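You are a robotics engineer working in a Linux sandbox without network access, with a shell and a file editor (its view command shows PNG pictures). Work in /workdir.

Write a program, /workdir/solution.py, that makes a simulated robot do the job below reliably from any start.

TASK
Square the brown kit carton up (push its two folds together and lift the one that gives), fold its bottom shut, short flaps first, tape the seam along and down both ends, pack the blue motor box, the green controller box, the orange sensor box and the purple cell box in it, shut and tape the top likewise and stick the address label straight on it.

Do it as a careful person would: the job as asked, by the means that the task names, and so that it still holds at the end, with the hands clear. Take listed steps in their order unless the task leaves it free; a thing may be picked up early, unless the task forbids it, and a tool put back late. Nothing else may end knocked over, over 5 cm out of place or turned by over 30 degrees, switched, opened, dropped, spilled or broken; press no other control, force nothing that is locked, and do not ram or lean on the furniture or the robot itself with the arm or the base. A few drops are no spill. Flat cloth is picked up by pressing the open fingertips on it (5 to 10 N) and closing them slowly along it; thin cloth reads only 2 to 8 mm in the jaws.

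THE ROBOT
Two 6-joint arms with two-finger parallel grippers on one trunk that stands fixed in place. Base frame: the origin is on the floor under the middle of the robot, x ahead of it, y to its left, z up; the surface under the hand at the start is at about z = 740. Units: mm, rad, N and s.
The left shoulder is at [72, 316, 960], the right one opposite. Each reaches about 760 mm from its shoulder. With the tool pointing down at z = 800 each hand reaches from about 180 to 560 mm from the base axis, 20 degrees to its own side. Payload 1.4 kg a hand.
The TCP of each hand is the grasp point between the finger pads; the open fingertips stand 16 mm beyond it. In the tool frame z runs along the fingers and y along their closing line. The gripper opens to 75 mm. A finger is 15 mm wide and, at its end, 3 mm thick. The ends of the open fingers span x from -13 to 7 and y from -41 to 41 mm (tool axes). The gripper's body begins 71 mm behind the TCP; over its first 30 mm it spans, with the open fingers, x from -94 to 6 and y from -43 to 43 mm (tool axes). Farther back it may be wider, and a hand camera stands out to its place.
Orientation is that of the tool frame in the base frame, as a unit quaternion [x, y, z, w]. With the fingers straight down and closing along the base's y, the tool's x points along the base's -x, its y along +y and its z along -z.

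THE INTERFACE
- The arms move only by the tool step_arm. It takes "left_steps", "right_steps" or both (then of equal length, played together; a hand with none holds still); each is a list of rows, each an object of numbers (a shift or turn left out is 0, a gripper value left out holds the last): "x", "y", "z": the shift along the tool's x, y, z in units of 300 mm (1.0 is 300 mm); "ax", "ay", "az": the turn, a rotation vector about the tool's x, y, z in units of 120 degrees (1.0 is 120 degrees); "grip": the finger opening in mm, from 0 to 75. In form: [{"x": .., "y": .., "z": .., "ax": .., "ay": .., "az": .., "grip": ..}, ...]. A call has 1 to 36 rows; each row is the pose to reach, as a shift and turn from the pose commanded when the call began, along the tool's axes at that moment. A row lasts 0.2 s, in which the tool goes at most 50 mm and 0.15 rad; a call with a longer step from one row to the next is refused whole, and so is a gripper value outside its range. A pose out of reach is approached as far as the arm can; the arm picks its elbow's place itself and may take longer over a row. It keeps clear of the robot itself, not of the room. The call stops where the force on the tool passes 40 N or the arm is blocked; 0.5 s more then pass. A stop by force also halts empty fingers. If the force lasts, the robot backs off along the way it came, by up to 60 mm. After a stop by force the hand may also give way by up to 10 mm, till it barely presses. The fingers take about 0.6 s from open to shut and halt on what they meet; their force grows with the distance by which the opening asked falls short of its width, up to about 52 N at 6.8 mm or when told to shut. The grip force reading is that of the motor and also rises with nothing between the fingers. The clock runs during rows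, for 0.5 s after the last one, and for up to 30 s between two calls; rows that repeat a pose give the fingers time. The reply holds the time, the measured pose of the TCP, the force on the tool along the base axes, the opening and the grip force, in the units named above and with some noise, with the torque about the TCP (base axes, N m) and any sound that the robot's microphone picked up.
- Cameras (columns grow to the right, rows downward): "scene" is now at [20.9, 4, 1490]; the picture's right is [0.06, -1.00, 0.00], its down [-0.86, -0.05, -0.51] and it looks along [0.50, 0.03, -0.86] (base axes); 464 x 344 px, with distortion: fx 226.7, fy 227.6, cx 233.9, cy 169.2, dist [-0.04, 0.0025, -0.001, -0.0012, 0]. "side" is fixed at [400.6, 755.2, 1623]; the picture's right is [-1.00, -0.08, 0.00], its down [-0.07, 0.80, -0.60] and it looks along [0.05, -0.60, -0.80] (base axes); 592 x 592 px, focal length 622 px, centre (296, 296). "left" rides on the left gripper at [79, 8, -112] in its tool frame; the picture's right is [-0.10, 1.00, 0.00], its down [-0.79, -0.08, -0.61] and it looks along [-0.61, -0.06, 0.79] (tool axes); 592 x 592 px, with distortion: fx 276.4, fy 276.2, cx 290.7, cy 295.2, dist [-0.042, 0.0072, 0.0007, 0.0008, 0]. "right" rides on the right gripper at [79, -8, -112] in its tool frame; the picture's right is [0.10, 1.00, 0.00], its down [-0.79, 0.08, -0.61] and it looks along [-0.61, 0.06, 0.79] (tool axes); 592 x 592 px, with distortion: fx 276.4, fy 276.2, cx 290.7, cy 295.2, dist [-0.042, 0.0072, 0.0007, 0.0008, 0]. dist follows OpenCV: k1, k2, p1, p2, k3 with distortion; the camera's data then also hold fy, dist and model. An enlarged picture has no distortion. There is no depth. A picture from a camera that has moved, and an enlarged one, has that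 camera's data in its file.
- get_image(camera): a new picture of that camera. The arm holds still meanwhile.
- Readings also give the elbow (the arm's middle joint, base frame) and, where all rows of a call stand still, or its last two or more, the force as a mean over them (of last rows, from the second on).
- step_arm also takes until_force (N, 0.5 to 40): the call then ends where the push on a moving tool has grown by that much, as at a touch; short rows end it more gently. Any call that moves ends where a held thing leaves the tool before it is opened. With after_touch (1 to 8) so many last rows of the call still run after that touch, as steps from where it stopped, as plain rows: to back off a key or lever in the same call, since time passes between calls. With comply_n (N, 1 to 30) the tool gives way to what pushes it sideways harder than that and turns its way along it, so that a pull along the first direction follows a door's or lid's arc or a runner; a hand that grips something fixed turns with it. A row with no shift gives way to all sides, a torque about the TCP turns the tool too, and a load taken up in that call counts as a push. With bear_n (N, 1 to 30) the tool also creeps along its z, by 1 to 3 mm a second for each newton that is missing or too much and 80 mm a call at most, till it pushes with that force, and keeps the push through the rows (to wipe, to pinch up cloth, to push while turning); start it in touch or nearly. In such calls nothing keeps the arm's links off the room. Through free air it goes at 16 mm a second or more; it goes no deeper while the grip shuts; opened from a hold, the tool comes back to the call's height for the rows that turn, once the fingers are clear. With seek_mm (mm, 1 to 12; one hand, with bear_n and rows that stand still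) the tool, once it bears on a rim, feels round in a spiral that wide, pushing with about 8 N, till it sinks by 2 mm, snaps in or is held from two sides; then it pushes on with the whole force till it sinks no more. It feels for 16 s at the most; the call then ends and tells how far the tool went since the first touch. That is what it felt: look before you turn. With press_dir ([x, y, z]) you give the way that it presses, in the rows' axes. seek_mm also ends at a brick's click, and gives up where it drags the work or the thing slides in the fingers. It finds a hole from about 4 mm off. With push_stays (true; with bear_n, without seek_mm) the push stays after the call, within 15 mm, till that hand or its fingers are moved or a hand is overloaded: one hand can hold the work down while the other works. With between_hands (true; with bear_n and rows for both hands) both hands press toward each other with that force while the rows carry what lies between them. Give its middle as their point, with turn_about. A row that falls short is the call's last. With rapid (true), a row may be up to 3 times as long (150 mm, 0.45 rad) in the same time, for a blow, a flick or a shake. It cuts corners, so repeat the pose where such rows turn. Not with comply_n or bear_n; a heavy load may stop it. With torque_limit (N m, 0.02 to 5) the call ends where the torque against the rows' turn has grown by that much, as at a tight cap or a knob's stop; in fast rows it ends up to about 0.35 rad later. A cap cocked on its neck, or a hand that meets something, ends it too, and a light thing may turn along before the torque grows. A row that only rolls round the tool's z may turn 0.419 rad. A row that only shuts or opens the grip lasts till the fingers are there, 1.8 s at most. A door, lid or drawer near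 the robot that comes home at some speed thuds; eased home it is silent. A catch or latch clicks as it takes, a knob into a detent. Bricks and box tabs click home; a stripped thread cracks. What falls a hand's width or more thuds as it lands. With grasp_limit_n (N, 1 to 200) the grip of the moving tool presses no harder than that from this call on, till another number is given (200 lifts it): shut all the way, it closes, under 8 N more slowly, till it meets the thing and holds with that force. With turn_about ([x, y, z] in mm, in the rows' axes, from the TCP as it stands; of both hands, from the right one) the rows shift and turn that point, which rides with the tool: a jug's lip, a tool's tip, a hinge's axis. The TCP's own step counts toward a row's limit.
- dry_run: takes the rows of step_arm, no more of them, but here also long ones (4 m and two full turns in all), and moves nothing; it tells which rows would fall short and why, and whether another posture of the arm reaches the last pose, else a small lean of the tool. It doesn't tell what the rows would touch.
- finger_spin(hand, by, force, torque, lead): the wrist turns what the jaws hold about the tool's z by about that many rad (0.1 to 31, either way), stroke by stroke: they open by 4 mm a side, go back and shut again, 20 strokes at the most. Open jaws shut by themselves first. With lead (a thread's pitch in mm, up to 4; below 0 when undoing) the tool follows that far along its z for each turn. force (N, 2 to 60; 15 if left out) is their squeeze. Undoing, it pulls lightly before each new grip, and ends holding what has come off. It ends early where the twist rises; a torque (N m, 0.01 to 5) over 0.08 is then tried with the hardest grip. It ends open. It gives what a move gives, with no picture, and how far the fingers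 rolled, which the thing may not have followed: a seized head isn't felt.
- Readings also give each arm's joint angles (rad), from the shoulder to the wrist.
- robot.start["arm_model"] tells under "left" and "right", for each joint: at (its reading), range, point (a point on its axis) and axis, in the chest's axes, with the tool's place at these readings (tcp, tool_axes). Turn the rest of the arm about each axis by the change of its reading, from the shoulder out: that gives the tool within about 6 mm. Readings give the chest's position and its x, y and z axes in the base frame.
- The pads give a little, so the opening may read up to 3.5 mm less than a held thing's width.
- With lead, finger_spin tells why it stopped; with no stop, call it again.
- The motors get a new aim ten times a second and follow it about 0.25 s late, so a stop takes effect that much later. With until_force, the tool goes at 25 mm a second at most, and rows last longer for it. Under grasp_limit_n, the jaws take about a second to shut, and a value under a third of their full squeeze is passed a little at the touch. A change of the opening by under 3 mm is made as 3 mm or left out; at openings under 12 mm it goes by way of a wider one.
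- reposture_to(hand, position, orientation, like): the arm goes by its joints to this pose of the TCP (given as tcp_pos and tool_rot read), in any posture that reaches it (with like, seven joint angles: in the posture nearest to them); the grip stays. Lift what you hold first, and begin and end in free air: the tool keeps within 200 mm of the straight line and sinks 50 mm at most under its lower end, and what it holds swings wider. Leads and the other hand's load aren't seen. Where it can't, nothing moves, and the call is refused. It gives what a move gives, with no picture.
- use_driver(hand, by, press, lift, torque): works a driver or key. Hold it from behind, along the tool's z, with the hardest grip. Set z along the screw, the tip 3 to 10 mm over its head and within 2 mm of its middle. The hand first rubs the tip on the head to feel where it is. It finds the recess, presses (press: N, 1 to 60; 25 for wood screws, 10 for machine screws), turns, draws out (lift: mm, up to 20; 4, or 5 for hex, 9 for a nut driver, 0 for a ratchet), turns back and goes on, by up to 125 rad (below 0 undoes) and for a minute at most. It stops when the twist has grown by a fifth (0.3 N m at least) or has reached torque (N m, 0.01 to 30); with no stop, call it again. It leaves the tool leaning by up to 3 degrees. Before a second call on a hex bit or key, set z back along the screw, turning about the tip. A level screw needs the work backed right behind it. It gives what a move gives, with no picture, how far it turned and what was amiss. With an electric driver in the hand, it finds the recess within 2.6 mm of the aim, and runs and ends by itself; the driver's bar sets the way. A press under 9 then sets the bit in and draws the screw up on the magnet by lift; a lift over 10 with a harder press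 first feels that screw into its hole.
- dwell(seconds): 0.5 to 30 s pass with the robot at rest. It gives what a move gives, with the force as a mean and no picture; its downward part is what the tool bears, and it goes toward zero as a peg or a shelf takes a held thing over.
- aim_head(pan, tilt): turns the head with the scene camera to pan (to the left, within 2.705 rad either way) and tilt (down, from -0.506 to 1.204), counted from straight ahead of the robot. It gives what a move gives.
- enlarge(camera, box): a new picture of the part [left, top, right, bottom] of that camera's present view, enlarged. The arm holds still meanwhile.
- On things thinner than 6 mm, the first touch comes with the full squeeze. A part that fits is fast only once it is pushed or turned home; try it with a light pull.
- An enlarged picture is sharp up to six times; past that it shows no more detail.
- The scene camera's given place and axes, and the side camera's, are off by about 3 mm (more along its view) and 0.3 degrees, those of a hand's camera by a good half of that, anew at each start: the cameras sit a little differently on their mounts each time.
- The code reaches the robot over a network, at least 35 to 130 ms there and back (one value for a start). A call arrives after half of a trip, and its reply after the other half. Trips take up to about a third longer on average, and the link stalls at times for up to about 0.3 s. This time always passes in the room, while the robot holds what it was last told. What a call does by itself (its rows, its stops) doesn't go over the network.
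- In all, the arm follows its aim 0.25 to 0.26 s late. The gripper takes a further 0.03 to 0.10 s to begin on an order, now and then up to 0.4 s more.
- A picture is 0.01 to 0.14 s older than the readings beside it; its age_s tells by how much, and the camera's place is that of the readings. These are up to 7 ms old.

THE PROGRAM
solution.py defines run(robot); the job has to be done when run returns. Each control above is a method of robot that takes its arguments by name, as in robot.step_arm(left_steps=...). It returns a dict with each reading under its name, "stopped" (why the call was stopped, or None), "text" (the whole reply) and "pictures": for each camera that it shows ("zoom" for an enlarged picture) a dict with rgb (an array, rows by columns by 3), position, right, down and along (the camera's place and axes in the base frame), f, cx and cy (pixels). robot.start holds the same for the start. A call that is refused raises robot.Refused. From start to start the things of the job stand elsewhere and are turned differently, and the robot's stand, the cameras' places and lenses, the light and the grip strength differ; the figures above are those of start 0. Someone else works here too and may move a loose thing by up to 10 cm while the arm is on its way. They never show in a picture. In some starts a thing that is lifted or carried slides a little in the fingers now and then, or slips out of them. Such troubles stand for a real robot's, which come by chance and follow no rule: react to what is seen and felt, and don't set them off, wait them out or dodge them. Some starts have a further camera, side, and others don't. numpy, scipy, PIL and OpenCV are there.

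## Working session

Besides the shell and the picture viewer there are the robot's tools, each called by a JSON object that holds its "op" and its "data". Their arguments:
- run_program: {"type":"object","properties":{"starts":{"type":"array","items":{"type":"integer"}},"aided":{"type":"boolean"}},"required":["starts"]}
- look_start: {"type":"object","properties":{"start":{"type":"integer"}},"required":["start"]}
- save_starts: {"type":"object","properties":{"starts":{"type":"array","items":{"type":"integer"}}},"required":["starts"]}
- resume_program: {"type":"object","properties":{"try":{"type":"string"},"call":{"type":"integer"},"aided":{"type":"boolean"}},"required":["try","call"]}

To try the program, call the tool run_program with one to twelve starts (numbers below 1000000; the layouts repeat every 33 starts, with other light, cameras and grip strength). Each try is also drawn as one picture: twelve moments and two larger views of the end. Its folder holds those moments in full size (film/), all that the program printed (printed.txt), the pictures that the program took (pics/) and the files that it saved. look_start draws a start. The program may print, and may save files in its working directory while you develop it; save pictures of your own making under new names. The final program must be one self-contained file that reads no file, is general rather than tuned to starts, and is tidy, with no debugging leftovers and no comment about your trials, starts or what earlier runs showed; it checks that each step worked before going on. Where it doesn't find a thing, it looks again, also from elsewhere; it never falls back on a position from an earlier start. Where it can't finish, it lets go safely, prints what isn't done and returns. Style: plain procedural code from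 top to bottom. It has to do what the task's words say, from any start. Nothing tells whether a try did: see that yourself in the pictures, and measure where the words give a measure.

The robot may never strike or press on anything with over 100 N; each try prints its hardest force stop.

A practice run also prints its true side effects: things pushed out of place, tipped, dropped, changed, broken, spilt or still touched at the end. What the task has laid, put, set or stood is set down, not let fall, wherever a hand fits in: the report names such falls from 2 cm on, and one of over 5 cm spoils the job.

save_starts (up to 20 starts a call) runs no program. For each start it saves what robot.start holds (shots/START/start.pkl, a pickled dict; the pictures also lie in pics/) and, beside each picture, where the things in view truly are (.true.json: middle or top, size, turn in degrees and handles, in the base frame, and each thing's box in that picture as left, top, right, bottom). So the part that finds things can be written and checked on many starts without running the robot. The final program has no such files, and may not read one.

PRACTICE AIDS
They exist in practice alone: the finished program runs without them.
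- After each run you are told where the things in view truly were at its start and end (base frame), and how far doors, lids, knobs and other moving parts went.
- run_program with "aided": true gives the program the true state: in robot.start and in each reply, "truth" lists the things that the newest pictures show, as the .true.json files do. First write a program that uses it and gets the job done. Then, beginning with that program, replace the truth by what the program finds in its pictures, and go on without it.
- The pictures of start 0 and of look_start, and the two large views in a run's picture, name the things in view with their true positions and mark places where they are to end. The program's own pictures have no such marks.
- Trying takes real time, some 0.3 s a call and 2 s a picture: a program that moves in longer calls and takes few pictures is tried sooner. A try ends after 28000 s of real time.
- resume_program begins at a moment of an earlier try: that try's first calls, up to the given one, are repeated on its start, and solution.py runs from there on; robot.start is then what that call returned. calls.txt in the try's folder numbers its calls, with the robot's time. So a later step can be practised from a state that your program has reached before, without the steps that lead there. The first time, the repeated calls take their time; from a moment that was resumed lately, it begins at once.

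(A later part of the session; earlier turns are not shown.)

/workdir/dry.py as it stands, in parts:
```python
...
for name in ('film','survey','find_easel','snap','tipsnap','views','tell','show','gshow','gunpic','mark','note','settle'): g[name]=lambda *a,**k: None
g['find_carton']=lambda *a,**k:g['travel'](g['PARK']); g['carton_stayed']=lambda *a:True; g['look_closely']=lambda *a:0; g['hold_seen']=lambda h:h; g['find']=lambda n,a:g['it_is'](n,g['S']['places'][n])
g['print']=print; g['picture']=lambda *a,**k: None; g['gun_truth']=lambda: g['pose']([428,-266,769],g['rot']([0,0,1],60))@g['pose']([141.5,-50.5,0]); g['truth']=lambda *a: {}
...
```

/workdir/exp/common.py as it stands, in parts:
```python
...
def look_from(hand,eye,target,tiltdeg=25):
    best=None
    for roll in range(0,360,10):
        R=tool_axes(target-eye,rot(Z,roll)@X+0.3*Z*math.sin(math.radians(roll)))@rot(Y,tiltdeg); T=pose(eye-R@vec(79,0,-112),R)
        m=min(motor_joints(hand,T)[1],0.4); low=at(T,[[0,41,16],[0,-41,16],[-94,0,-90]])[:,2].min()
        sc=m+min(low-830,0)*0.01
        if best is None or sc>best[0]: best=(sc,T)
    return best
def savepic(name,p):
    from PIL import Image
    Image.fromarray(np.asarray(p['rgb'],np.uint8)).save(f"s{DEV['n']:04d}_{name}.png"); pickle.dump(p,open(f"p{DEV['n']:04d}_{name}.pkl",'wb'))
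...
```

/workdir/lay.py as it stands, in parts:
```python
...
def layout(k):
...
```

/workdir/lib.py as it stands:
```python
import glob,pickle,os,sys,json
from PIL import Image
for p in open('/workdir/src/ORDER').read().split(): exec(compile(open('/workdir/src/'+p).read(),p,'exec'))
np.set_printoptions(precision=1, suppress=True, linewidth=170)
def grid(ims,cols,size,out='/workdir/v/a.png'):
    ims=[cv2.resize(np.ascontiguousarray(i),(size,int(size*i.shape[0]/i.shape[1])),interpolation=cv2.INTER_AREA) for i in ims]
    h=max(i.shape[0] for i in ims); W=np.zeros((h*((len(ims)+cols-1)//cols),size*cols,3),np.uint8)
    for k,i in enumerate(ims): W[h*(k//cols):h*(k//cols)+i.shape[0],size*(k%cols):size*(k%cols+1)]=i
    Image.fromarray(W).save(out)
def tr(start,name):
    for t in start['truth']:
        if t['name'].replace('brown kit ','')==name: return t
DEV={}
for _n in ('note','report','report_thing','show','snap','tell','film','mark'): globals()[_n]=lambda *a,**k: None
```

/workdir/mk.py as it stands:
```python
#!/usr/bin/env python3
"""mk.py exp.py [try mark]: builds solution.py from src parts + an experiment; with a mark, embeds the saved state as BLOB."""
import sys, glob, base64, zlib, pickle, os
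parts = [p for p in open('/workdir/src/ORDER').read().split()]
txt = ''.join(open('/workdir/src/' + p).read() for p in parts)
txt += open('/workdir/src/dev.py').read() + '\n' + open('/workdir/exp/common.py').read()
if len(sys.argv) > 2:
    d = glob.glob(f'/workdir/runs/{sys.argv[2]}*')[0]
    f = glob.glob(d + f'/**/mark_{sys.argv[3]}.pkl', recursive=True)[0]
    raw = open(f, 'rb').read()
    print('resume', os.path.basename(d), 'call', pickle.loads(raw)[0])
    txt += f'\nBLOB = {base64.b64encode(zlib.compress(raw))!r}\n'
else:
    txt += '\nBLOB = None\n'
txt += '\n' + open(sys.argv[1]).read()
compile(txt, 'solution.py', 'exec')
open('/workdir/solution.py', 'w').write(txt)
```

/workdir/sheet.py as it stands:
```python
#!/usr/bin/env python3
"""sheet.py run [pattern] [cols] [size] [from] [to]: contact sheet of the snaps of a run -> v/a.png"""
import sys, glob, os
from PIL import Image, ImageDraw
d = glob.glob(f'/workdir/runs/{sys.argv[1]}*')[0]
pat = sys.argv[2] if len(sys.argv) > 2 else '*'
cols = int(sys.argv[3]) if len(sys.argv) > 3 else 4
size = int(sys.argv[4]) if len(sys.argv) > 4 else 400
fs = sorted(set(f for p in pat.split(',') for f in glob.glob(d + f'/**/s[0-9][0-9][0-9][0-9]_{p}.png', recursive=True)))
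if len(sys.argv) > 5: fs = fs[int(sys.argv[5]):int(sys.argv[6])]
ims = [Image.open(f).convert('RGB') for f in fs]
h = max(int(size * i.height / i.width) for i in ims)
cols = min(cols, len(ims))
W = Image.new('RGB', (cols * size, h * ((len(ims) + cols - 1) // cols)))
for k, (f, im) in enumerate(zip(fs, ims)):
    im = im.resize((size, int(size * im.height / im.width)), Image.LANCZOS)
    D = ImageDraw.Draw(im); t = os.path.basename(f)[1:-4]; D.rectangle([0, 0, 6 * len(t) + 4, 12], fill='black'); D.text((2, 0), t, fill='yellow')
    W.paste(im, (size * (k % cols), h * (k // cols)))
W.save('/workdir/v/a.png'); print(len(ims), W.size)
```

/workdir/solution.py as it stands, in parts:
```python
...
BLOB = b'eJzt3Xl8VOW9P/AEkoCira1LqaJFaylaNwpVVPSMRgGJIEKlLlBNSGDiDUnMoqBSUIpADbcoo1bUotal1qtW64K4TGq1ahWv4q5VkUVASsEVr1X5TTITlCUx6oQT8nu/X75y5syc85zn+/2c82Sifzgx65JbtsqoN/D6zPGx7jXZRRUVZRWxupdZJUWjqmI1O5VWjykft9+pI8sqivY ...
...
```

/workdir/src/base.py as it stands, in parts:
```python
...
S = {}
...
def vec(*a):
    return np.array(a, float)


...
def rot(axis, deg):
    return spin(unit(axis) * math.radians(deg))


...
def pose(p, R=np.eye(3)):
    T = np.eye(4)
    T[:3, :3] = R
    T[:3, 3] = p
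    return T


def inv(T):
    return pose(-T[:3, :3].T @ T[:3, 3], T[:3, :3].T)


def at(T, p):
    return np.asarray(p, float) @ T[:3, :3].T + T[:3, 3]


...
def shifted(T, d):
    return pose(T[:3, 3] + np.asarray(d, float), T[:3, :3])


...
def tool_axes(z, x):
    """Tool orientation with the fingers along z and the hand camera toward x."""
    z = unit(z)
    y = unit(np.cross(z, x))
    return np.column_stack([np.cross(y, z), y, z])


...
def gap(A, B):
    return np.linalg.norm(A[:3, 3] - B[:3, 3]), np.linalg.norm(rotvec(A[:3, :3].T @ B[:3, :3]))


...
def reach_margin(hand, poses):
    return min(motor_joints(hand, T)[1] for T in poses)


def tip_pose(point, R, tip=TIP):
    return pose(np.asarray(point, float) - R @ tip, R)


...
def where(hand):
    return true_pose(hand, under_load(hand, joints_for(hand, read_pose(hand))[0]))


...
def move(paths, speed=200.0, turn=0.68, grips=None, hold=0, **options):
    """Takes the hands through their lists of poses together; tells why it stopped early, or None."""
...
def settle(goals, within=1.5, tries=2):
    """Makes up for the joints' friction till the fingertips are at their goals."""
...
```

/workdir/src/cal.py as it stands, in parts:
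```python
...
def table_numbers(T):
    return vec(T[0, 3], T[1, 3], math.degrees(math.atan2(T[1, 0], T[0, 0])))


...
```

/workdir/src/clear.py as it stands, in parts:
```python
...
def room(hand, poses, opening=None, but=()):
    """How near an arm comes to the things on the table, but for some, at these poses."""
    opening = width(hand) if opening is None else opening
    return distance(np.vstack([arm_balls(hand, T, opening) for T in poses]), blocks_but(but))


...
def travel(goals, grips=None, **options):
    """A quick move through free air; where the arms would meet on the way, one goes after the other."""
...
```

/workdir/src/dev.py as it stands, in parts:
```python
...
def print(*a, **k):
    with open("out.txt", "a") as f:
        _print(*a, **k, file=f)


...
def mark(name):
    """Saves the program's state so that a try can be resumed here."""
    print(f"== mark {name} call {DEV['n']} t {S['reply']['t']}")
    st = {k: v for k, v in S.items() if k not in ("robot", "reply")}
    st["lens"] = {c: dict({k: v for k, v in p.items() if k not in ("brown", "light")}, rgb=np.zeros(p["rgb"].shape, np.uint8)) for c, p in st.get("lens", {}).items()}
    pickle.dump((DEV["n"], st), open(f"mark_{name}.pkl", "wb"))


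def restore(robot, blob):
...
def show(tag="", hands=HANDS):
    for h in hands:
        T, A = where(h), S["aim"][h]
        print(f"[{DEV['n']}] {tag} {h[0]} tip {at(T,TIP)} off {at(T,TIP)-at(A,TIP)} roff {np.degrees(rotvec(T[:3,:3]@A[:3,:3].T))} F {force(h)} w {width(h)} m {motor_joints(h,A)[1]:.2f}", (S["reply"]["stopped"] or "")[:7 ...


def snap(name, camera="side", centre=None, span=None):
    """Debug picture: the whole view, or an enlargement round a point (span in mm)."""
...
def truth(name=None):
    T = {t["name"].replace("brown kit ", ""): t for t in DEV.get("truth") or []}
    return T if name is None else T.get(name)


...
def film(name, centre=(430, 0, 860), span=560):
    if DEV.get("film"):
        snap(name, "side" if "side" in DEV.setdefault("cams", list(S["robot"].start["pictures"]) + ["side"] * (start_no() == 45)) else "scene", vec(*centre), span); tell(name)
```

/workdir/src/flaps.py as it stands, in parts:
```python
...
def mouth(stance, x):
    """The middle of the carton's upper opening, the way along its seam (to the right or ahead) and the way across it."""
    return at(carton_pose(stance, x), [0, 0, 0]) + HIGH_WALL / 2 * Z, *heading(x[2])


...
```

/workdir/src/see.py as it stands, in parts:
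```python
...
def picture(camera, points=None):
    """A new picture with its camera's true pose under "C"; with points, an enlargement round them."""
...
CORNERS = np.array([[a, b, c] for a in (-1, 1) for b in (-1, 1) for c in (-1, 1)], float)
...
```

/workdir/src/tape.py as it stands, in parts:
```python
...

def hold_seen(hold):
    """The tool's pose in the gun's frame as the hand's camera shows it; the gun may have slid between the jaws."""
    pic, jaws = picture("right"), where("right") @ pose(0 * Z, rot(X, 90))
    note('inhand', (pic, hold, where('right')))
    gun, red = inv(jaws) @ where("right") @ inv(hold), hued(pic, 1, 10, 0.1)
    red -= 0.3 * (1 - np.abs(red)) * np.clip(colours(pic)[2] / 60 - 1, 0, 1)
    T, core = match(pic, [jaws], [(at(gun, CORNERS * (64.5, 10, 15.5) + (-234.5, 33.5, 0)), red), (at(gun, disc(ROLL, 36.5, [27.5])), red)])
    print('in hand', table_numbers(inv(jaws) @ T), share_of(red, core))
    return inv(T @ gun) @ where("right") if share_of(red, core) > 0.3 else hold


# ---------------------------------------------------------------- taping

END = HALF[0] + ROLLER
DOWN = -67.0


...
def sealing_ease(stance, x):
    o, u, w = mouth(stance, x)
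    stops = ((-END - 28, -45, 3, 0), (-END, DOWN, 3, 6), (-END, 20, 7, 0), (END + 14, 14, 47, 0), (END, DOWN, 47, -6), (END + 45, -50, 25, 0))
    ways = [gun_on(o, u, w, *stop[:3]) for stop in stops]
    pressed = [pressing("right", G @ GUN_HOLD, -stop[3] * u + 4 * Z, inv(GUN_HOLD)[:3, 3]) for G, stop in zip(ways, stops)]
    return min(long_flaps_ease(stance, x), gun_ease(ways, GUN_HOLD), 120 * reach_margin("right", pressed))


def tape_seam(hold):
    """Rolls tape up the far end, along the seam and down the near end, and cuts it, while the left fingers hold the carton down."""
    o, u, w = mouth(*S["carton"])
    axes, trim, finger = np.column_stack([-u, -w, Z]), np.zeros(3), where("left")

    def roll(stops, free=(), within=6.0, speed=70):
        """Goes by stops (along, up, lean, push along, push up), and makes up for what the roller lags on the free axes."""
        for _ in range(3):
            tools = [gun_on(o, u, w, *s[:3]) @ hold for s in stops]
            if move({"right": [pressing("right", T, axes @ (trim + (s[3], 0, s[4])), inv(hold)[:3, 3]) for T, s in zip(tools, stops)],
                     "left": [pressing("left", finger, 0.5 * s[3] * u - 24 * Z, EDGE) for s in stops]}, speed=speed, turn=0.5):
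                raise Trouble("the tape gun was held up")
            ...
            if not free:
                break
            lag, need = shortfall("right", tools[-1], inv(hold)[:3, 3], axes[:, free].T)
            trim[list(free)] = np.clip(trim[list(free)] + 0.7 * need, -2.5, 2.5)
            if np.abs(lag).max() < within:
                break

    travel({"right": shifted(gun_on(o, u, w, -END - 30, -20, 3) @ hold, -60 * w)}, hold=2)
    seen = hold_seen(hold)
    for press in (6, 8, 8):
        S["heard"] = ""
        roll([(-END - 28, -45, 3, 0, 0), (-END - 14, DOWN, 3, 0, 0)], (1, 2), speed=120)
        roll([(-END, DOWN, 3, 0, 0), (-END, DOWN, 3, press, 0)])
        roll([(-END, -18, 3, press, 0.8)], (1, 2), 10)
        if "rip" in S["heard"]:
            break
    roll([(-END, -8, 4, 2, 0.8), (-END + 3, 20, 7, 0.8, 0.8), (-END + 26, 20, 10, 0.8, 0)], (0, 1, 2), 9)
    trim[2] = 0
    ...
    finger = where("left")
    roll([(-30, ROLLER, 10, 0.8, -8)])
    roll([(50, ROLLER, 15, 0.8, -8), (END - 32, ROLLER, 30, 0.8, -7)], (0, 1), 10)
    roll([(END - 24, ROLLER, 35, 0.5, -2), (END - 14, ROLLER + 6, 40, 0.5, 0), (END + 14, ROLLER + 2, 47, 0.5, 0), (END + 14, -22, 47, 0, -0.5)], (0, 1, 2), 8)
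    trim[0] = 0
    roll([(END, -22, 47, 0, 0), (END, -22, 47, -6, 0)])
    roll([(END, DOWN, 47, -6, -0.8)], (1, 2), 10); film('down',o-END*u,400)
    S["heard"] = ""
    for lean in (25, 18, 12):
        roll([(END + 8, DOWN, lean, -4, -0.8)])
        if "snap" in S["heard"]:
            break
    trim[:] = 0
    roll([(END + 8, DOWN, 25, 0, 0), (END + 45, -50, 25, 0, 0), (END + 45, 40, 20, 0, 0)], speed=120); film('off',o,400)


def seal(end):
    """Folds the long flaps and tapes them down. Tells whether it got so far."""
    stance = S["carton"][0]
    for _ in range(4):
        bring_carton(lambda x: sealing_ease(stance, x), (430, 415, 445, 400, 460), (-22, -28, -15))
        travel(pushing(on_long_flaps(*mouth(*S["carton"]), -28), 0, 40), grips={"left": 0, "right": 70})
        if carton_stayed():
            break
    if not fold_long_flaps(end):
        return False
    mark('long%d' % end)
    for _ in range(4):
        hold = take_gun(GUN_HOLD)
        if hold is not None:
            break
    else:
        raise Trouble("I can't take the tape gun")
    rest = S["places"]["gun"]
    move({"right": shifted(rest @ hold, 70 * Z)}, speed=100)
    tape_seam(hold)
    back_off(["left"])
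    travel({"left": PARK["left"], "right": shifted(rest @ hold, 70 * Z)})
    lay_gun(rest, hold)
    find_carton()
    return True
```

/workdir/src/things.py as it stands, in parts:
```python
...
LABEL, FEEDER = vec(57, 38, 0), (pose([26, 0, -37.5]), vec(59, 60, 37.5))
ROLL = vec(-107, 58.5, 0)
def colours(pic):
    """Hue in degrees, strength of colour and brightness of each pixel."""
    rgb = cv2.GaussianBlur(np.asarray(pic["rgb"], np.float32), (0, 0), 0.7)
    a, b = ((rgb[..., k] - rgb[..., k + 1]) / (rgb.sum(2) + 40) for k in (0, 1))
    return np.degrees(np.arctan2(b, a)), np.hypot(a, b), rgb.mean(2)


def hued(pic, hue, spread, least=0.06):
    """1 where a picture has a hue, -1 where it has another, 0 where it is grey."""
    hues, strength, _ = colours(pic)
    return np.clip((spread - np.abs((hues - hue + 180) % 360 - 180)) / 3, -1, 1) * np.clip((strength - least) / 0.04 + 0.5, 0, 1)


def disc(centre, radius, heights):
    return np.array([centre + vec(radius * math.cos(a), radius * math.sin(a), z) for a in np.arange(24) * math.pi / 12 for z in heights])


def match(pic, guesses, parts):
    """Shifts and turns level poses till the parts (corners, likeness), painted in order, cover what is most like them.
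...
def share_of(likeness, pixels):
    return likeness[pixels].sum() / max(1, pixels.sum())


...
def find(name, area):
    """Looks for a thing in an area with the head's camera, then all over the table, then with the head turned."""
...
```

View /workdir/v/a.png

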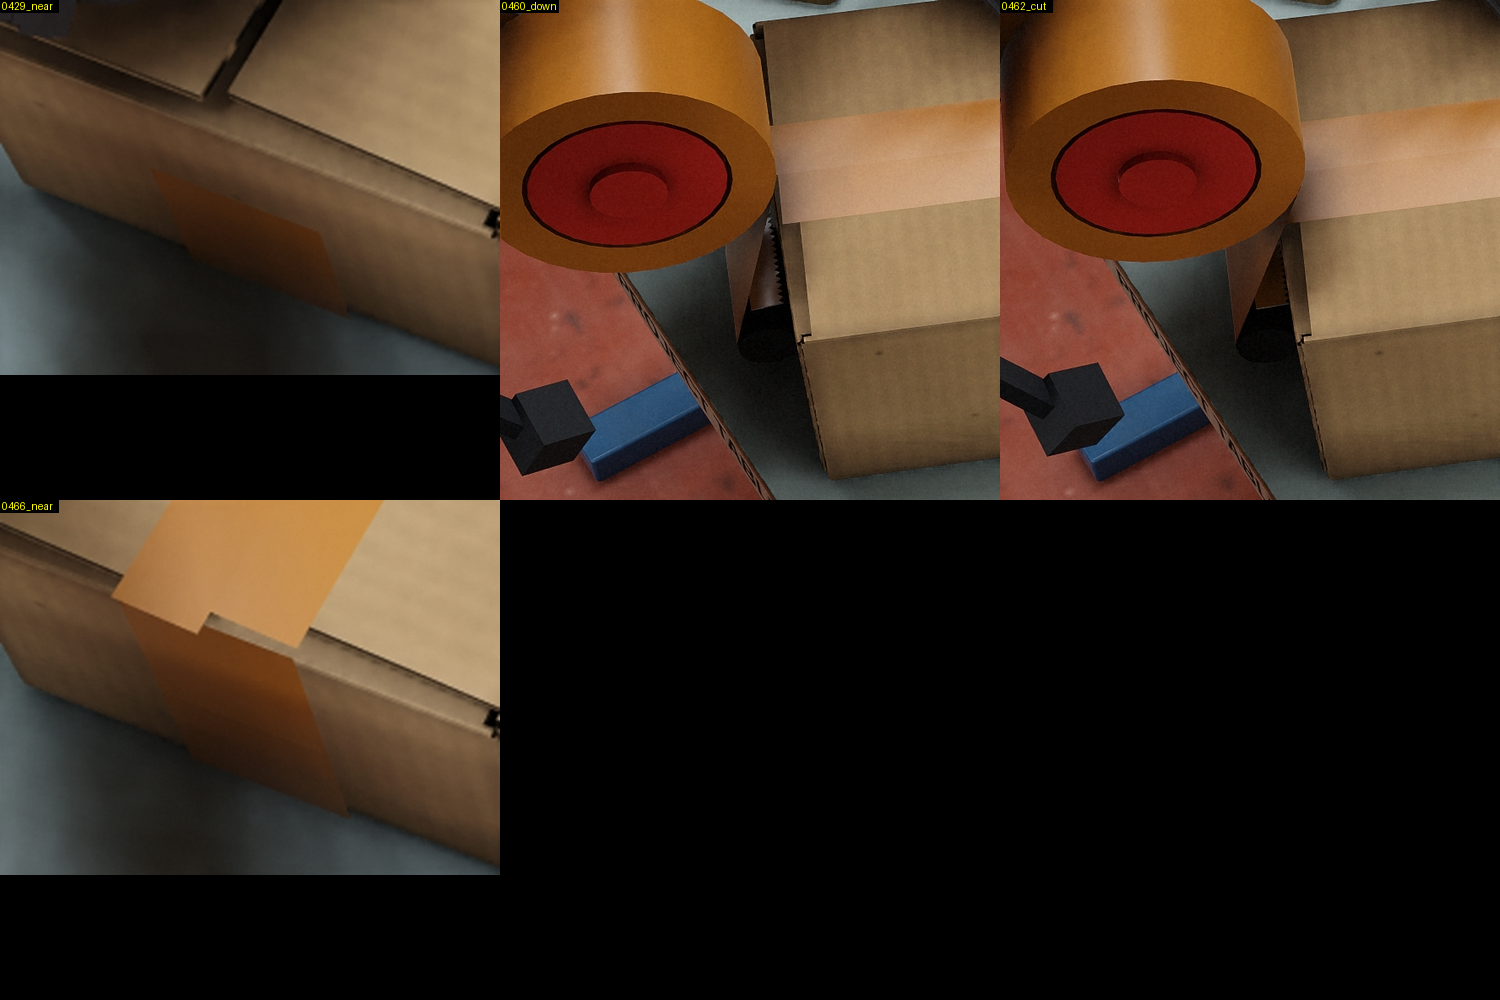

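```bash
cd /workdir; python3 - <<'E'
p='src/tape.py'; s=open(p).read()
a=s.index('def hold_seen'); b=s.index('# ---------------------------------------------------------------- taping')
s=s[:a]+'''def gun_in_hand(hold):
    """The gun's pose in the tool's frame as the hand's camera shows it, or None; it can slide only between the jaws' faces."""
    pic, jaws = picture("right"), where("right") @ pose(0 * Z, rot(X, 90))
    gun, red = inv(jaws) @ where("right") @ inv(hold), hued(pic, 1, 10, 0.1)
    red -= 0.3 * (1 - np.abs(red)) * np.clip(colours(pic)[2] / 60 - 1, 0, 1)
    T, core = match(pic, [jaws], [(at(gun, CORNERS * (64.5, 10, 15.5) + (-234.5, 33.5, 0)), red), (at(gun, disc(ROLL, 36.5, [27.5])), red)])
    print('in hand', table_numbers(inv(jaws) @ T), share_of(red, core))
    return inv(where("right")) @ T @ gun if share_of(red, core) > 0.3 else None


def hold_now(hold, first):
    """The hold on the gun, allowing for how far it has slid since it was first seen in the hand."""
    now = gun_in_hand(hold)
    if first is None or now is None or gap(first, now)[0] < 4:
        return hold
    return hold @ first @ inv(now)


'''+s[b:]
s=s.replace("DOWN = -67.0\n","LEGS = {\"bottom up\": -58.0, \"upright\": -49.0}\n")
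s=s.replace("""    o, u, w = mouth(stance, x)
    stops =""","""    (o, u, w), down = mouth(stance, x), LEGS[stance]
    stops =""").replace("(-END, DOWN, 3, 6)","(-END, down, 3, 6)").replace("(END, DOWN, 47, -6)","(END, down, 47, -6)").replace("(END + 45, -50, 25, 0))","(END + 40, -30, 38, 0))")
s=s.replace("""    o, u, w = mouth(*S["carton"])
    axes, trim""","""    (o, u, w), down = mouth(*S["carton"]), LEGS[S["carton"][0]]
    axes, trim""").replace("DOWN","down")
s=s.replace("def tape_seam(hold):","def tape_seam(hold, first):").replace("    seen = hold_seen(hold)\n","    hold = hold_now(hold, first)\n")
s=s.replace("""    for lean in (25, 18, 12):
        roll([(END + 8, down, lean, -4, -0.8)])""","""    for lean in (41, 37, 33, 28):
        roll([(END, down, lean, -5, 0)])""")
s=s.replace("""roll([(END + 8, down, 25, 0, 0), (END + 45, -50, 25, 0, 0), (END + 45, 40, 20, 0, 0)], speed=120); film('off',o,400)""",
"""roll([(END + 4, down, 38, 0, 0), (END + 40, -30, 38, 0, 0), (END + 40, 45, 28, 0, 0)], speed=120); film('off',o,400)
    return hold""")
s=s.replace("""    rest = S["places"]["gun"]
    move({"right": shifted(rest @ hold, 70 * Z)}, speed=100)
    tape_seam(hold)
""","""    rest, first = S["places"]["gun"], gun_in_hand(hold)
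    move({"right": shifted(rest @ hold, 70 * Z)}, speed=100)
    hold = tape_seam(hold, first)
""")
open(p,'w').write(s)
s=open('dry.py').read().replace("g['hold_seen']=lambda h:h","g['gun_in_hand']=lambda h:None"); open('dry.py','w').write(s)
E
grep -n "down" src/tape.py | cut -c1-160; cat > e1.py <<'E'
from lay import *
for k in range(33):
    layout(k); L=S['places']['label']; G=S['places']['gun']
    print(k,table_numbers(L),'gun roll',at(G,ROLL)[:2],'edge',S['edge'],'d',round(np.linalg.norm(at(L,[-57,0,0])[:2]-(60,-300))))
E
python3 e1.py
```

```text
128:    (o, u, w), down = mouth(stance, x), LEGS[stance]
129:    stops = ((-END - 28, -45, 3, 0), (-END, down, 3, 6), (-END, 20, 7, 0), (END + 14, 14, 47, 0), (END, down, 47, -6), (END + 40, -30, 38, 0))
136:    """Rolls tape up the far end, along the seam and down the near end, and cuts it, while the left fingers hold the carton down."""
137:    (o, u, w), down = mouth(*S["carton"]), LEGS[S["carton"][0]]
162:        roll([(-END - 28, -45, 3, 0, 0), (-END - 14, down, 3, 0, 0)], (1, 2), speed=120)
163:        roll([(-END, down, 3, 0, 0), (-END, down, 3, press, 0)])
179:    roll([(END, down, 47, -6, -0.8)], (1, 2), 10); film('down',o-END*u,400)
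182:        roll([(END, down, lean, -5, 0)])
186:    roll([(END + 4, down, 38, 0, 0), (END + 40, -30, 38, 0, 0), (END + 40, 45, 28, 0, 0)], speed=120); film('off',o,400)
191:    """Folds the long flaps and tapes them down. Tells whether it got so far."""
0 [ 563. -391.  -10.] gun roll [ 550.  -227.4] edge 279.0 d 454
1 [ 529. -417.   14.] gun roll [ 514.8 -241.2] edge 276.0 d 434
2 [ 497. -458.    6.] gun roll [ 509.6 -288.6] edge 279.0 d 414
3 [ 411. -463.   19.] gun roll [ 440.1 -282. ] edge 225.0 d 348
4 [ 581. -391.    3.] gun roll [ 581.3 -210.6] edge 333.0 d 473
5 [ 440. -536.    2.] gun roll [ 434.6 -349.3] edge 195.0 d 401
6 [ 492. -395.  -21.] gun roll [ 451.9 -232.8] edge 225.0 d 386
7 [ 482. -470.   19.] gun roll [ 492.8 -288.2] edge 273.0 d 414
8 [ 513. -403.    3.] gun roll [ 484.1 -211.8] edge 279.0 d 410
9 [ 476. -513.    8.] gun roll [ 473.7 -343.7] edge 282.0 d 422
10 [ 460. -459.    2.] gun roll [ 461.4 -290.5] edge 201.0 d 379
11 [ 618. -387.   -3.] gun roll [ 578.6 -210.3] edge 324.0 d 508
12 [ 529. -450.    0.] gun roll [ 510.5 -287. ] edge 270.0 d 438
13 [ 429. -500.    0.] gun roll [ 410.5 -337. ] edge 195.0 d 371
14 [ 514. -506.   -5.] gun roll [ 509.5 -333.3] edge 273.0 d 445
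15 [ 502. -494.    2.] gun roll [ 491.4 -308.6] edge 276.0 d 432
16 [ 589. -398.  -17.] gun roll [ 572.5 -228.3] edge 324.0 d 481
17 [ 443. -389.  -12.] gun roll [ 439.6 -224.5] edge 225.0 d 336
18 [ 522. -543.  -12.] gun roll [ 496.8 -361.6] edge 321.0 d 467
19 [ 598. -442.  -19.] gun roll [ 550.9 -282.8] edge 327.0 d 500
20 [ 466. -490.   -3.] gun roll [ 435.1 -319. ] edge 195.0 d 396
21 [ 428. -495.    2.] gun roll [ 471.6 -333.6] edge 228.0 d 368
22 [ 581. -411.    9.] gun roll [ 554.4 -249.5] edge 324.0 d 480
23 [ 515. -541.    0.] gun roll [ 504.8 -363.6] edge 225.0 d 465
24 [ 581. -399.  -12.] gun roll [ 567.9 -233.8] edge 324.0 d 473
25 [ 501. -439.   -4.] gun roll [ 465.8 -285.2] edge 228.0 d 407
26 [ 443. -456.   -6.] gun roll [ 422.7 -293.4] edge 222.0 d 359
27 [ 358. -395.  -13.] gun roll [ 348.  -229.2] edge 198.0 d 256
28 [ 531. -556.   -4.] gun roll [ 516.2 -400.8] edge 276.0 d 485
29 [ 540. -463.   14.] gun roll [ 586.7 -279. ] edge 327.0 d 460
30 [ 479. -450.    0.] gun roll [ 445.9 -280.4] edge 222.0 d 392
31 [ 529. -400.    0.] gun roll [ 510.5 -237. ] edge 276.0 d 424
32 [ 364. -448.   -7.] gun roll [ 397.2 -222.3] edge 195.0 d 285
```

```bash
cd /workdir; cat > exp/y1.py <<'E'
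def run(robot):
    restore(robot,BLOB)
    L=find('label',(300,700,-640,-320))
    c=at(L,[-20,0,0])
    snap('l','side',c,200); snap('l','scene',c,200)
    for eye in (at(L,[-200,-60,40]),at(L,[-110,-150,30])):
        sc,T=look_from('right',eye,at(L,[-40,0,-10])); print(sc)
        if sc>0:
            travel({'right':T},hold=1); savepic('h',picture('right')); savepic('z',picture('right',at(L,CORNERS*(70,50,20))))
E
./mk.py exp/y1.py 084 home; ./dry.py | tail -5
```

```text
resume 084_start45 call 480
0.38144995901445555Traceback (most recent call last):
  File "/workdir/./dry.py", line 40, in <module>
    try: g['run'](r); print('dry ok, t %.0f'%r.t)
         ~~~~~~~~^^^
  File "solution.py", line 1991, in run
    travel({'right':T},hold=1); savepic('h',picture('right')); savepic('z',picture('right',at(L,CORNERS*(70,50,20))))
                                ~~~~~~~^^^^^^^^^^^^^^^^^^^^^^
  File "solution.py", line 1950, in savepic
    Image.fromarray(np.asarray(p['rgb'],np.uint8)).save(f"s{DEV['n']:04d}_{name}.png"); pickle.dump(p,open(f"p{DEV['n']:04d}_{name}.pkl",'wb'))
                               ~^^^^^^^
TypeError: 'NoneType' object is not subscriptable
```

{"op": "resume_program", "data": {"try": "084_start45", "call": 480, "aided": true}}

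```text
start 45: the program ran to its end; ended at 695 s after 11 calls; force stops 0; side effects: none; picture: runs/086_start45/film.png
truly, at the start (base frame, mm): brown kit carton middle [479.0, 34.0, 742.0], turned -90.0 degrees; blue motor box middle [431.0, 501.0, 762.0], turned -42.0 degrees; brown kit carton inside top [435.0, 34.0, 818.0], turned -90.0 degrees; green controller box middle [499.0, 429.0, 759.0], turned -49.0 degrees; orange sensor box middle [354.0, 425.0, 760.0], turned -51.0 degrees; purple cell box middle [424.0, 353.0, 759.0], turned -40.0 degrees; address label middle [529.0, -450.0, 815.0], turned -90.0 degrees; red tape gun middle [476.0, -295.0, 769.0], turned 0.0 degrees; label feeder middle [555.0, -450.0, 777.0], turned -90.0 degrees; brown kit carton right bottom flap middle [394.0, -151.0, 744.0], turned to -0.0 degrees (shut 90.0, open 0.0); order board middle [425.0, 425.0, 744.0], turned -45.0 degrees; brown kit carton back bottom flap middle [390.0, -116.0, 751.0], turned to 0.0 degrees (shut 90.0, open 0.0); brown kit carton right wall middle [479.0, -151.0, 744.0], turned to 2.0 degrees (shut 90.0, open 0.0); brown kit carton back wall middle [479.0, -116.0, 751.0], turned to 178.0 degrees (shut 90.0, open 0.0); brown kit carton back top flap middle [568.0, -116.0, 751.0], turned to 0.0 degrees (shut 90.0, open 0.0)
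truly, at the end (base frame, mm): brown kit carton middle [456.0, 165.0, 792.0], turned -24.0 degrees; address label middle [529.0, -450.0, 815.0], turned -90.0 degrees; label feeder middle [555.0, -450.0, 777.0], turned -90.0 degrees; red tape gun middle [479.0, -296.0, 769.0], turned 0.0 degrees; order board middle [425.0, 425.0, 744.0], turned -45.0 degrees; brown kit carton left wall middle [326.0, 139.0, 792.0], turned to 87.5 degrees (shut 90.0, open 0.0); brown kit carton left top flap middle [361.0, 125.0, 835.0], turned to 95.8 degrees (shut 90.0, open 0.0)
truly, parts that move: brown kit carton right bottom flap turns from 90 (shut) to 0 (open) degrees: -0 at the start, -0 to -0 on the way, -0 at the end; brown kit carton back bottom flap turns from 90 (shut) to 0 (open) degrees: 0 at the start, 0 to 90.2 on the way, 90 at the end; brown kit carton right wall turns from 90 (shut) to 0 (open) degrees: 2 at the start, 2 to 87.5 on the way, 87.5 at the end; brown kit carton back wall turns from 90 (shut) to 0 (open) degrees: 178 at the start, 92.5 to 178 on the way, 92.5 at the end; brown kit carton back top flap turns from 90 (shut) to 0 (open) degrees: 0 at the start, 0 to 90.4 on the way, 90.3 at the end; brown kit carton left top flap turns from 90 (shut) to 0 (open) degrees: 95.8 at the start, 95.8 to 95.8 on the way, 95.8 at the end; brown kit carton front top flap turns from 90 (shut) to 0 (open) degrees: 84 at the start, 84 to 90.3 on the way, 90.2 at the end; brown kit carton left wall turns from 90 (shut) to 0 (open) degrees: 87.5 at the start, 87.5 to 87.5 on the way, 87.5 at the end
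```

```bash
cd /workdir; cat runs/086_start45/out.txt; ./sheet.py 086 '*' 3 500
```

```text
[483] SEEN label [ 534.5 -447.8    0.4] ([529.0, -450.0, 815.0], -90.0, 0)
0.38144995901445555
0.009243329334292463
6 (1500, 1000)
```

View /workdir/v/a.png

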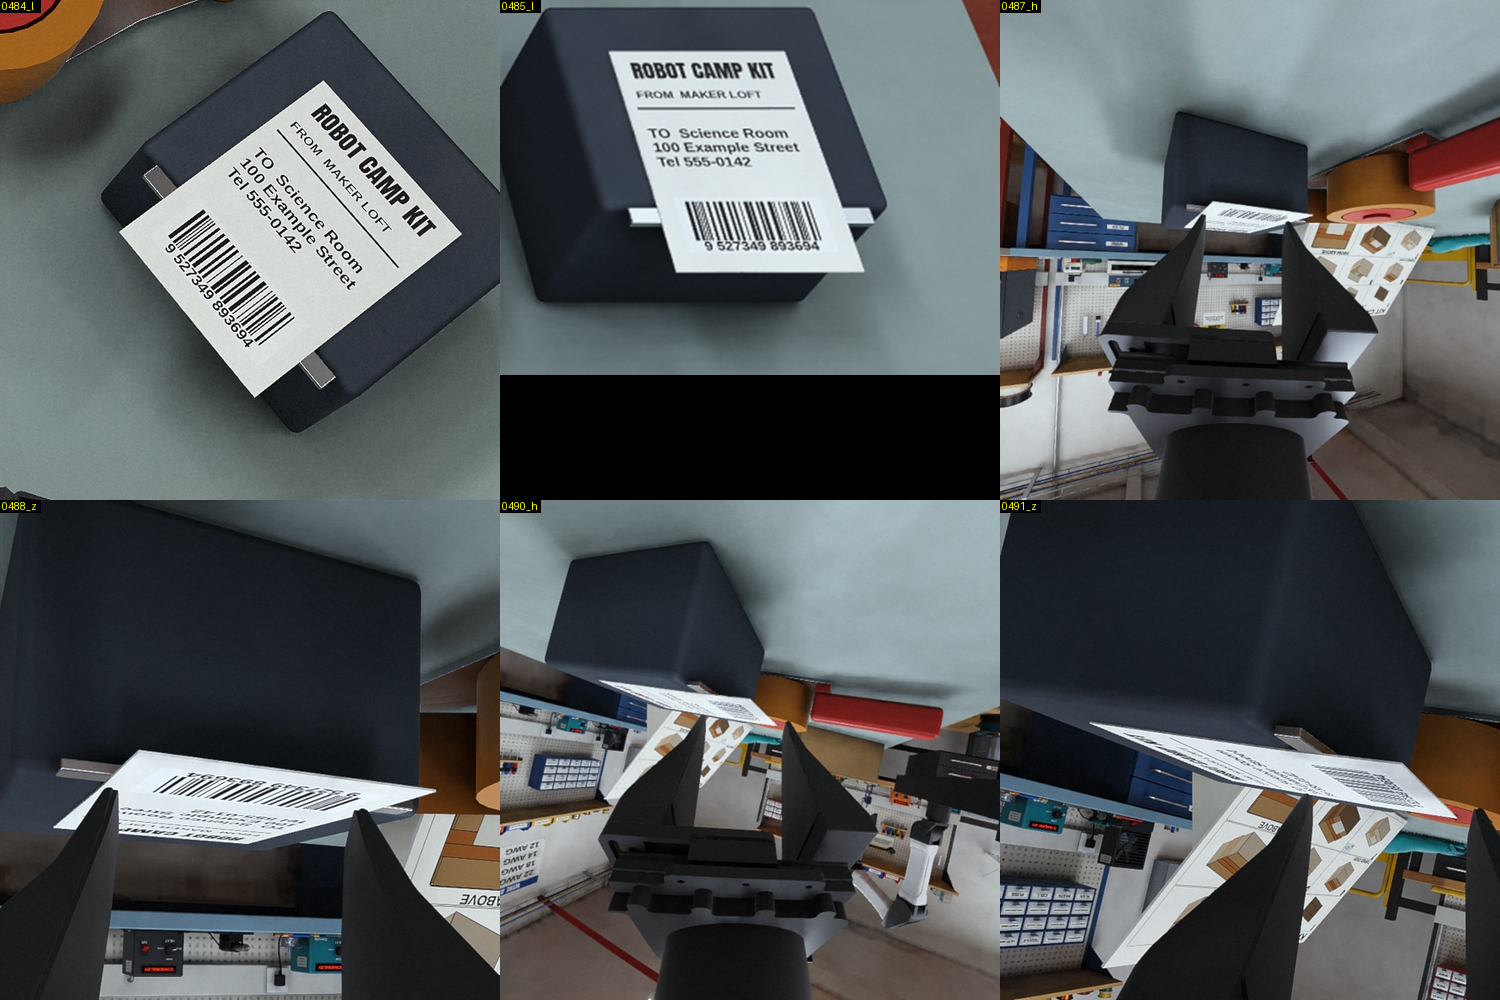

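```bash
cd /workdir; cat > e2.py <<'E'
from lay import *
def pinch(alpha,pitch,cam):
    d=rot(Z,alpha)@X; z=math.cos(math.radians(pitch))*d-math.sin(math.radians(pitch))*Z
    y=-np.clip(alpha/45,-1,1)*20
    return tip_pose(vec(-41,y,0),tool_axes(z,cam*np.cross(Z,d)))
res={}
for k in range(33):
    layout(k); L=S['places']['label']
    for a,p,c in itertools.product((-40,-20,0,20,40,60,80),(0,10,20,30,40),(1,-1)):
        T=L@pinch(a,p,c); back=shifted(T,-35*T[:3,2]); out=shifted(T,L[:3,:3]@vec(-30,0,40))
        m=120*reach_margin('right',[T,back,out])
        S['things']['label']=[(L@FEEDER[0],FEEDER[1])]
        res[k,a,p,c]=min(m,room('right',[T,back,out],20,['label']), 12+room('right',[T],20))
for c in (1,-1):
    print('cam',c)
    for p in (0,10,20,30,40):
        print(p,[sum(res[k,a,p,c]>4 for k in range(33)) for a in (-40,-20,0,20,40,60,80)])
for k in range(33):
    print(k,{p:[(a,c) for a in (-40,-20,0,20,40,60,80) for c in (1,-1) if res[k,a,p,c]>4] for p in (0,10,20,30,40)} if k in (27,32,17,3,11,19,28,12) else '',end='\n' if k in (27,32,17,3,11,19,28,12) else '')
E
python3 e2.py
```

```text
cam 1
0 [np.int64(0), np.int64(0), np.int64(0), np.int64(3), np.int64(3), np.int64(2), np.int64(0)]
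10 [np.int64(3), np.int64(0), np.int64(10), np.int64(26), np.int64(20), np.int64(6), np.int64(0)]
20 [np.int64(12), np.int64(19), np.int64(28), np.int64(29), np.int64(27), np.int64(6), np.int64(1)]
30 [np.int64(23), np.int64(29), np.int64(31), np.int64(31), np.int64(28), np.int64(12), np.int64(3)]
40 [np.int64(23), np.int64(30), np.int64(32), np.int64(33), np.int64(32), np.int64(15), np.int64(3)]
cam -1
0 [np.int64(0), np.int64(0), np.int64(0), np.int64(0), np.int64(0), np.int64(0), np.int64(0)]
10 [np.int64(0), np.int64(1), np.int64(0), np.int64(5), np.int64(5), np.int64(0), np.int64(0)]
20 [np.int64(6), np.int64(9), np.int64(15), np.int64(7), np.int64(3), np.int64(0), np.int64(1)]
30 [np.int64(30), np.int64(30), np.int64(23), np.int64(6), np.int64(0), np.int64(0), np.int64(0)]
40 [np.int64(33), np.int64(31), np.int64(21), np.int64(7), np.int64(0), np.int64(0), np.int64(0)]
0 1 2 3 {0: [], 10: [(0, 1), (20, 1)], 20: [(0, 1), (20, 1)], 30: [(-20, 1), (0, 1), (20, 1)], 40: [(-40, 1), (-40, -1), (-20, 1), (0, 1), (20, 1), (40, 1)]}
4 5 6 7 8 9 10 11 {0: [(40, 1)], 10: [(-40, 1), (-20, -1), (20, 1), (40, 1), (40, -1)], 20: [(-40, 1), (-20, 1), (-20, -1), (0, 1), (0, -1), (20, 1), (20, -1), (40, 1)], 30: [(-40, -1), (-20, 1), (-20, -1), (0, 1), (0, -1), (20, 1), (20, -1), (40, 1)], 40: [(-40, -1), (-20, 1), (-20, -1), (0, 1), (0, -1), (20, 1), (20, -1), (40, 1)]}
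12 {0: [], 10: [(20, 1), (20, -1), (40, 1)], 20: [(-40, 1), (-20, 1), (-20, -1), (0, 1), (0, -1), (20, 1), (40, 1)], 30: [(-40, 1), (-40, -1), (-20, 1), (-20, -1), (0, 1), (0, -1), (20, 1), (40, 1)], 40: [(-40, 1), (-40, -1), (-20, 1), (-20, -1), (0, 1), (0, -1), (20, 1), (40, 1)]}
13 14 15 16 17 {0: [], 10: [(40, 1), (60, 1)], 20: [(40, 1), (60, 1)], 30: [(-40, -1), (-20, -1), (20, 1), (40, 1), (60, 1), (80, 1)], 40: [(-40, -1), (-20, 1), (-20, -1), (0, 1), (0, -1), (20, 1), (20, -1), (40, 1), (60, 1), (80, 1)]}
18 19 {0: [(60, 1)], 10: [(20, 1), (40, 1), (40, -1), (60, 1)], 20: [(-20, 1), (0, 1), (20, 1), (20, -1), (40, 1), (40, -1), (60, 1)], 30: [(-40, -1), (-20, 1), (-20, -1), (0, 1), (0, -1), (20, 1), (20, -1), (40, 1), (60, 1)], 40: [(-40, -1), (-20, 1), (-20, -1), (0, 1), (0, -1), (20, 1), (20, -1), (40, 1), (60, 1)]}
20 21 22 23 24 25 26 27 {0: [], 10: [], 20: [(80, -1)], 30: [(60, 1), (80, 1)], 40: [(-40, -1), (-20, -1), (20, 1), (40, 1), (60, 1), (80, 1)]}
28 {0: [(20, 1)], 10: [(0, 1), (20, 1), (20, -1)], 20: [(-40, 1), (-20, 1), (-20, -1), (0, 1), (0, -1), (20, 1), (40, 1)], 30: [(-40, 1), (-40, -1), (-20, 1), (-20, -1), (0, 1), (0, -1), (20, 1), (40, 1)], 40: [(-40, 1), (-40, -1), (-20, 1), (-20, -1), (0, 1), (0, -1), (20, 1), (40, 1)]}
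29 30 31 32 {0: [], 10: [(40, 1)], 20: [(40, 1)], 30: [(0, 1), (40, 1), (60, 1)], 40: [(-40, -1), (0, 1), (20, 1), (40, 1), (60, 1)]}
```

```bash
cd /workdir; cat > exp/y2.py <<'E'
def pinch(alpha,pitch,cam):
    d=rot(Z,alpha)@X; z=math.cos(math.radians(pitch))*d-math.sin(math.radians(pitch))*Z
    return tip_pose(vec(-41,-np.clip(alpha/45,-1,1)*20,0),tool_axes(z,cam*np.cross(Z,d)))
def ls(tag,c=None):
    c=at(where('right'),[0,0,50]) if c is None else c
    snap(tag,'side',c,220); t=truth('address label'); savepic(tag+'h',picture('right')); show(tag,['right']); print('   label',t and (t['centre'],t['yaw'],t['tilt'],t['size']),S['heard'],S['reply']['right_finger_force'])
def run(robot):
    restore(robot,BLOB)
    L=find('label',(300,700,-640,-320))
    T=L@pinch(0,30,1); back=-L[:3,0]
    travel({'right':shifted(T,40*back+40*Z)},grips={'right':30})
    move({'right':shifted(T,30*back)},speed=100); settle({'right':shifted(T,30*back)},1.0)
    move({'right':shifted(S['aim']['right'],-30*back)},speed=80); settle({'right':T}); ls('at')
    move({},grips={'right':0},grasp_limit_n=20); ls('pinched')
    move({'right':shifted(T,20*back+10*Z)},speed=50); ls('pull')
    move({'right':shifted(T,40*back+90*Z)},speed=70); ls('up'); snap('up','scene',at(where('right'),[0,0,50]),220)
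    S['lab']=L,T; mark('label')
E
./mk.py exp/y2.py 084 home
```

```text
resume 084_start45 call 480
```

{"op": "resume_program", "data": {"try": "084_start45", "call": 480, "aided": true}}

```text
start 45: the program ran to its end; ended at 704 s after 21 calls; force stops 0; side effects: camp label is still touched; picture: runs/087_start45/film.png
truly, at the start (base frame, mm): brown kit carton middle [479.0, 34.0, 742.0], turned -90.0 degrees; blue motor box middle [431.0, 501.0, 762.0], turned -42.0 degrees; brown kit carton inside top [435.0, 34.0, 818.0], turned -90.0 degrees; green controller box middle [499.0, 429.0, 759.0], turned -49.0 degrees; orange sensor box middle [354.0, 425.0, 760.0], turned -51.0 degrees; purple cell box middle [424.0, 353.0, 759.0], turned -40.0 degrees; address label middle [529.0, -450.0, 815.0], turned -90.0 degrees; red tape gun middle [476.0, -295.0, 769.0], turned 0.0 degrees; label feeder middle [555.0, -450.0, 777.0], turned -90.0 degrees; brown kit carton right bottom flap middle [394.0, -151.0, 744.0], turned to -0.0 degrees (shut 90.0, open 0.0); order board middle [425.0, 425.0, 744.0], turned -45.0 degrees; brown kit carton back bottom flap middle [390.0, -116.0, 751.0], turned to 0.0 degrees (shut 90.0, open 0.0); brown kit carton right wall middle [479.0, -151.0, 744.0], turned to 2.0 degrees (shut 90.0, open 0.0); brown kit carton back wall middle [479.0, -116.0, 751.0], turned to 178.0 degrees (shut 90.0, open 0.0); brown kit carton back top flap middle [568.0, -116.0, 751.0], turned to 0.0 degrees (shut 90.0, open 0.0)
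truly, at the end (base frame, mm): brown kit carton middle [456.0, 165.0, 792.0], turned -24.0 degrees; address label middle [478.0, -450.0, 873.0], turned -91.0 degrees; label feeder middle [555.0, -450.0, 777.0], turned -90.0 degrees; red tape gun middle [479.0, -296.0, 769.0], turned 0.0 degrees; order board middle [425.0, 425.0, 744.0], turned -45.0 degrees; brown kit carton left wall middle [326.0, 139.0, 792.0], turned to 87.5 degrees (shut 90.0, open 0.0); brown kit carton left top flap middle [361.0, 125.0, 835.0], turned to 95.8 degrees (shut 90.0, open 0.0)
truly, parts that move: brown kit carton right bottom flap turns from 90 (shut) to 0 (open) degrees: -0 at the start, -0 to -0 on the way, -0 at the end; brown kit carton back bottom flap turns from 90 (shut) to 0 (open) degrees: 0 at the start, 0 to 0 on the way, 0 at the end; brown kit carton right wall turns from 90 (shut) to 0 (open) degrees: 2 at the start, 2 to 2 on the way, 2 at the end; brown kit carton back wall turns from 90 (shut) to 0 (open) degrees: 178 at the start, 178 to 178 on the way, 178 at the end; brown kit carton back top flap turns from 90 (shut) to 0 (open) degrees: 0 at the start, 0 to 0 on the way, 0 at the end; brown kit carton left wall turns from 90 (shut) to 0 (open) degrees: 87.5 at the start, 87.5 to 87.5 on the way, 87.5 at the end; brown kit carton left top flap turns from 90 (shut) to 0 (open) degrees: 95.8 at the start, 95.8 to 95.8 on the way, 95.8 at the end
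```

```bash
cd /workdir; cat runs/087_start45/out.txt; ./sheet.py 087 '*' 4 400
```

```text
[483] SEEN label [ 534.5 -447.8    0.4] ([529.0, -450.0, 815.0], -90.0, 0)
[491] at r tip [ 494.4 -447.   812.7] off [-0.9  0.9 -0.5] roff [ 0.2 -0.2  0.1] F [ 0.5 -1.5 -0.7] w 29.9 m 0.75 
   label ([529.0, -450.0, 815.0], -90.0, 0, [76.0, 114.0, 0.0]) heard: snap 0.0
[494] pinched r tip [ 497.5 -448.1  826.1] off [0. 0. 0.] roff [0. 0. 0.] F [-0.2 -0.2 -0.2] w 0.2 m 0.75 stopped in row 1 (right hand): the held thing left the tool; the comma
   label ([531.0, -450.0, 824.0], -90.0, 0, [76.0, 114.0, 0.0]) heard: snap 53.0
[497] pull r tip [ 479.  -448.7  829.1] off [ 5.5 -0.6  4.1] roff [-0.5 -1.   0.3] F [ 3.7  0.  -0.7] w 0.2 m 0.67 
   label ([513.0, -449.0, 826.0], -91.0, 2, [76.0, 114.0, 0.0]) heard: snap 52.8
[500] up r tip [ 455.1 -448.5  901.2] off [ 1.6 -0.2 -3.8] roff [ 0.1  0.4 -0.4] F [-0.2  0.7 -2.5] w 0.2 m 0.66 
   label ([479.0, -450.0, 873.0], -91.0, 43, [76.0, 114.0, 0.0]) heard: snap 53.0
== mark label call 501 t 703.4
9 (1600, 1200)
```

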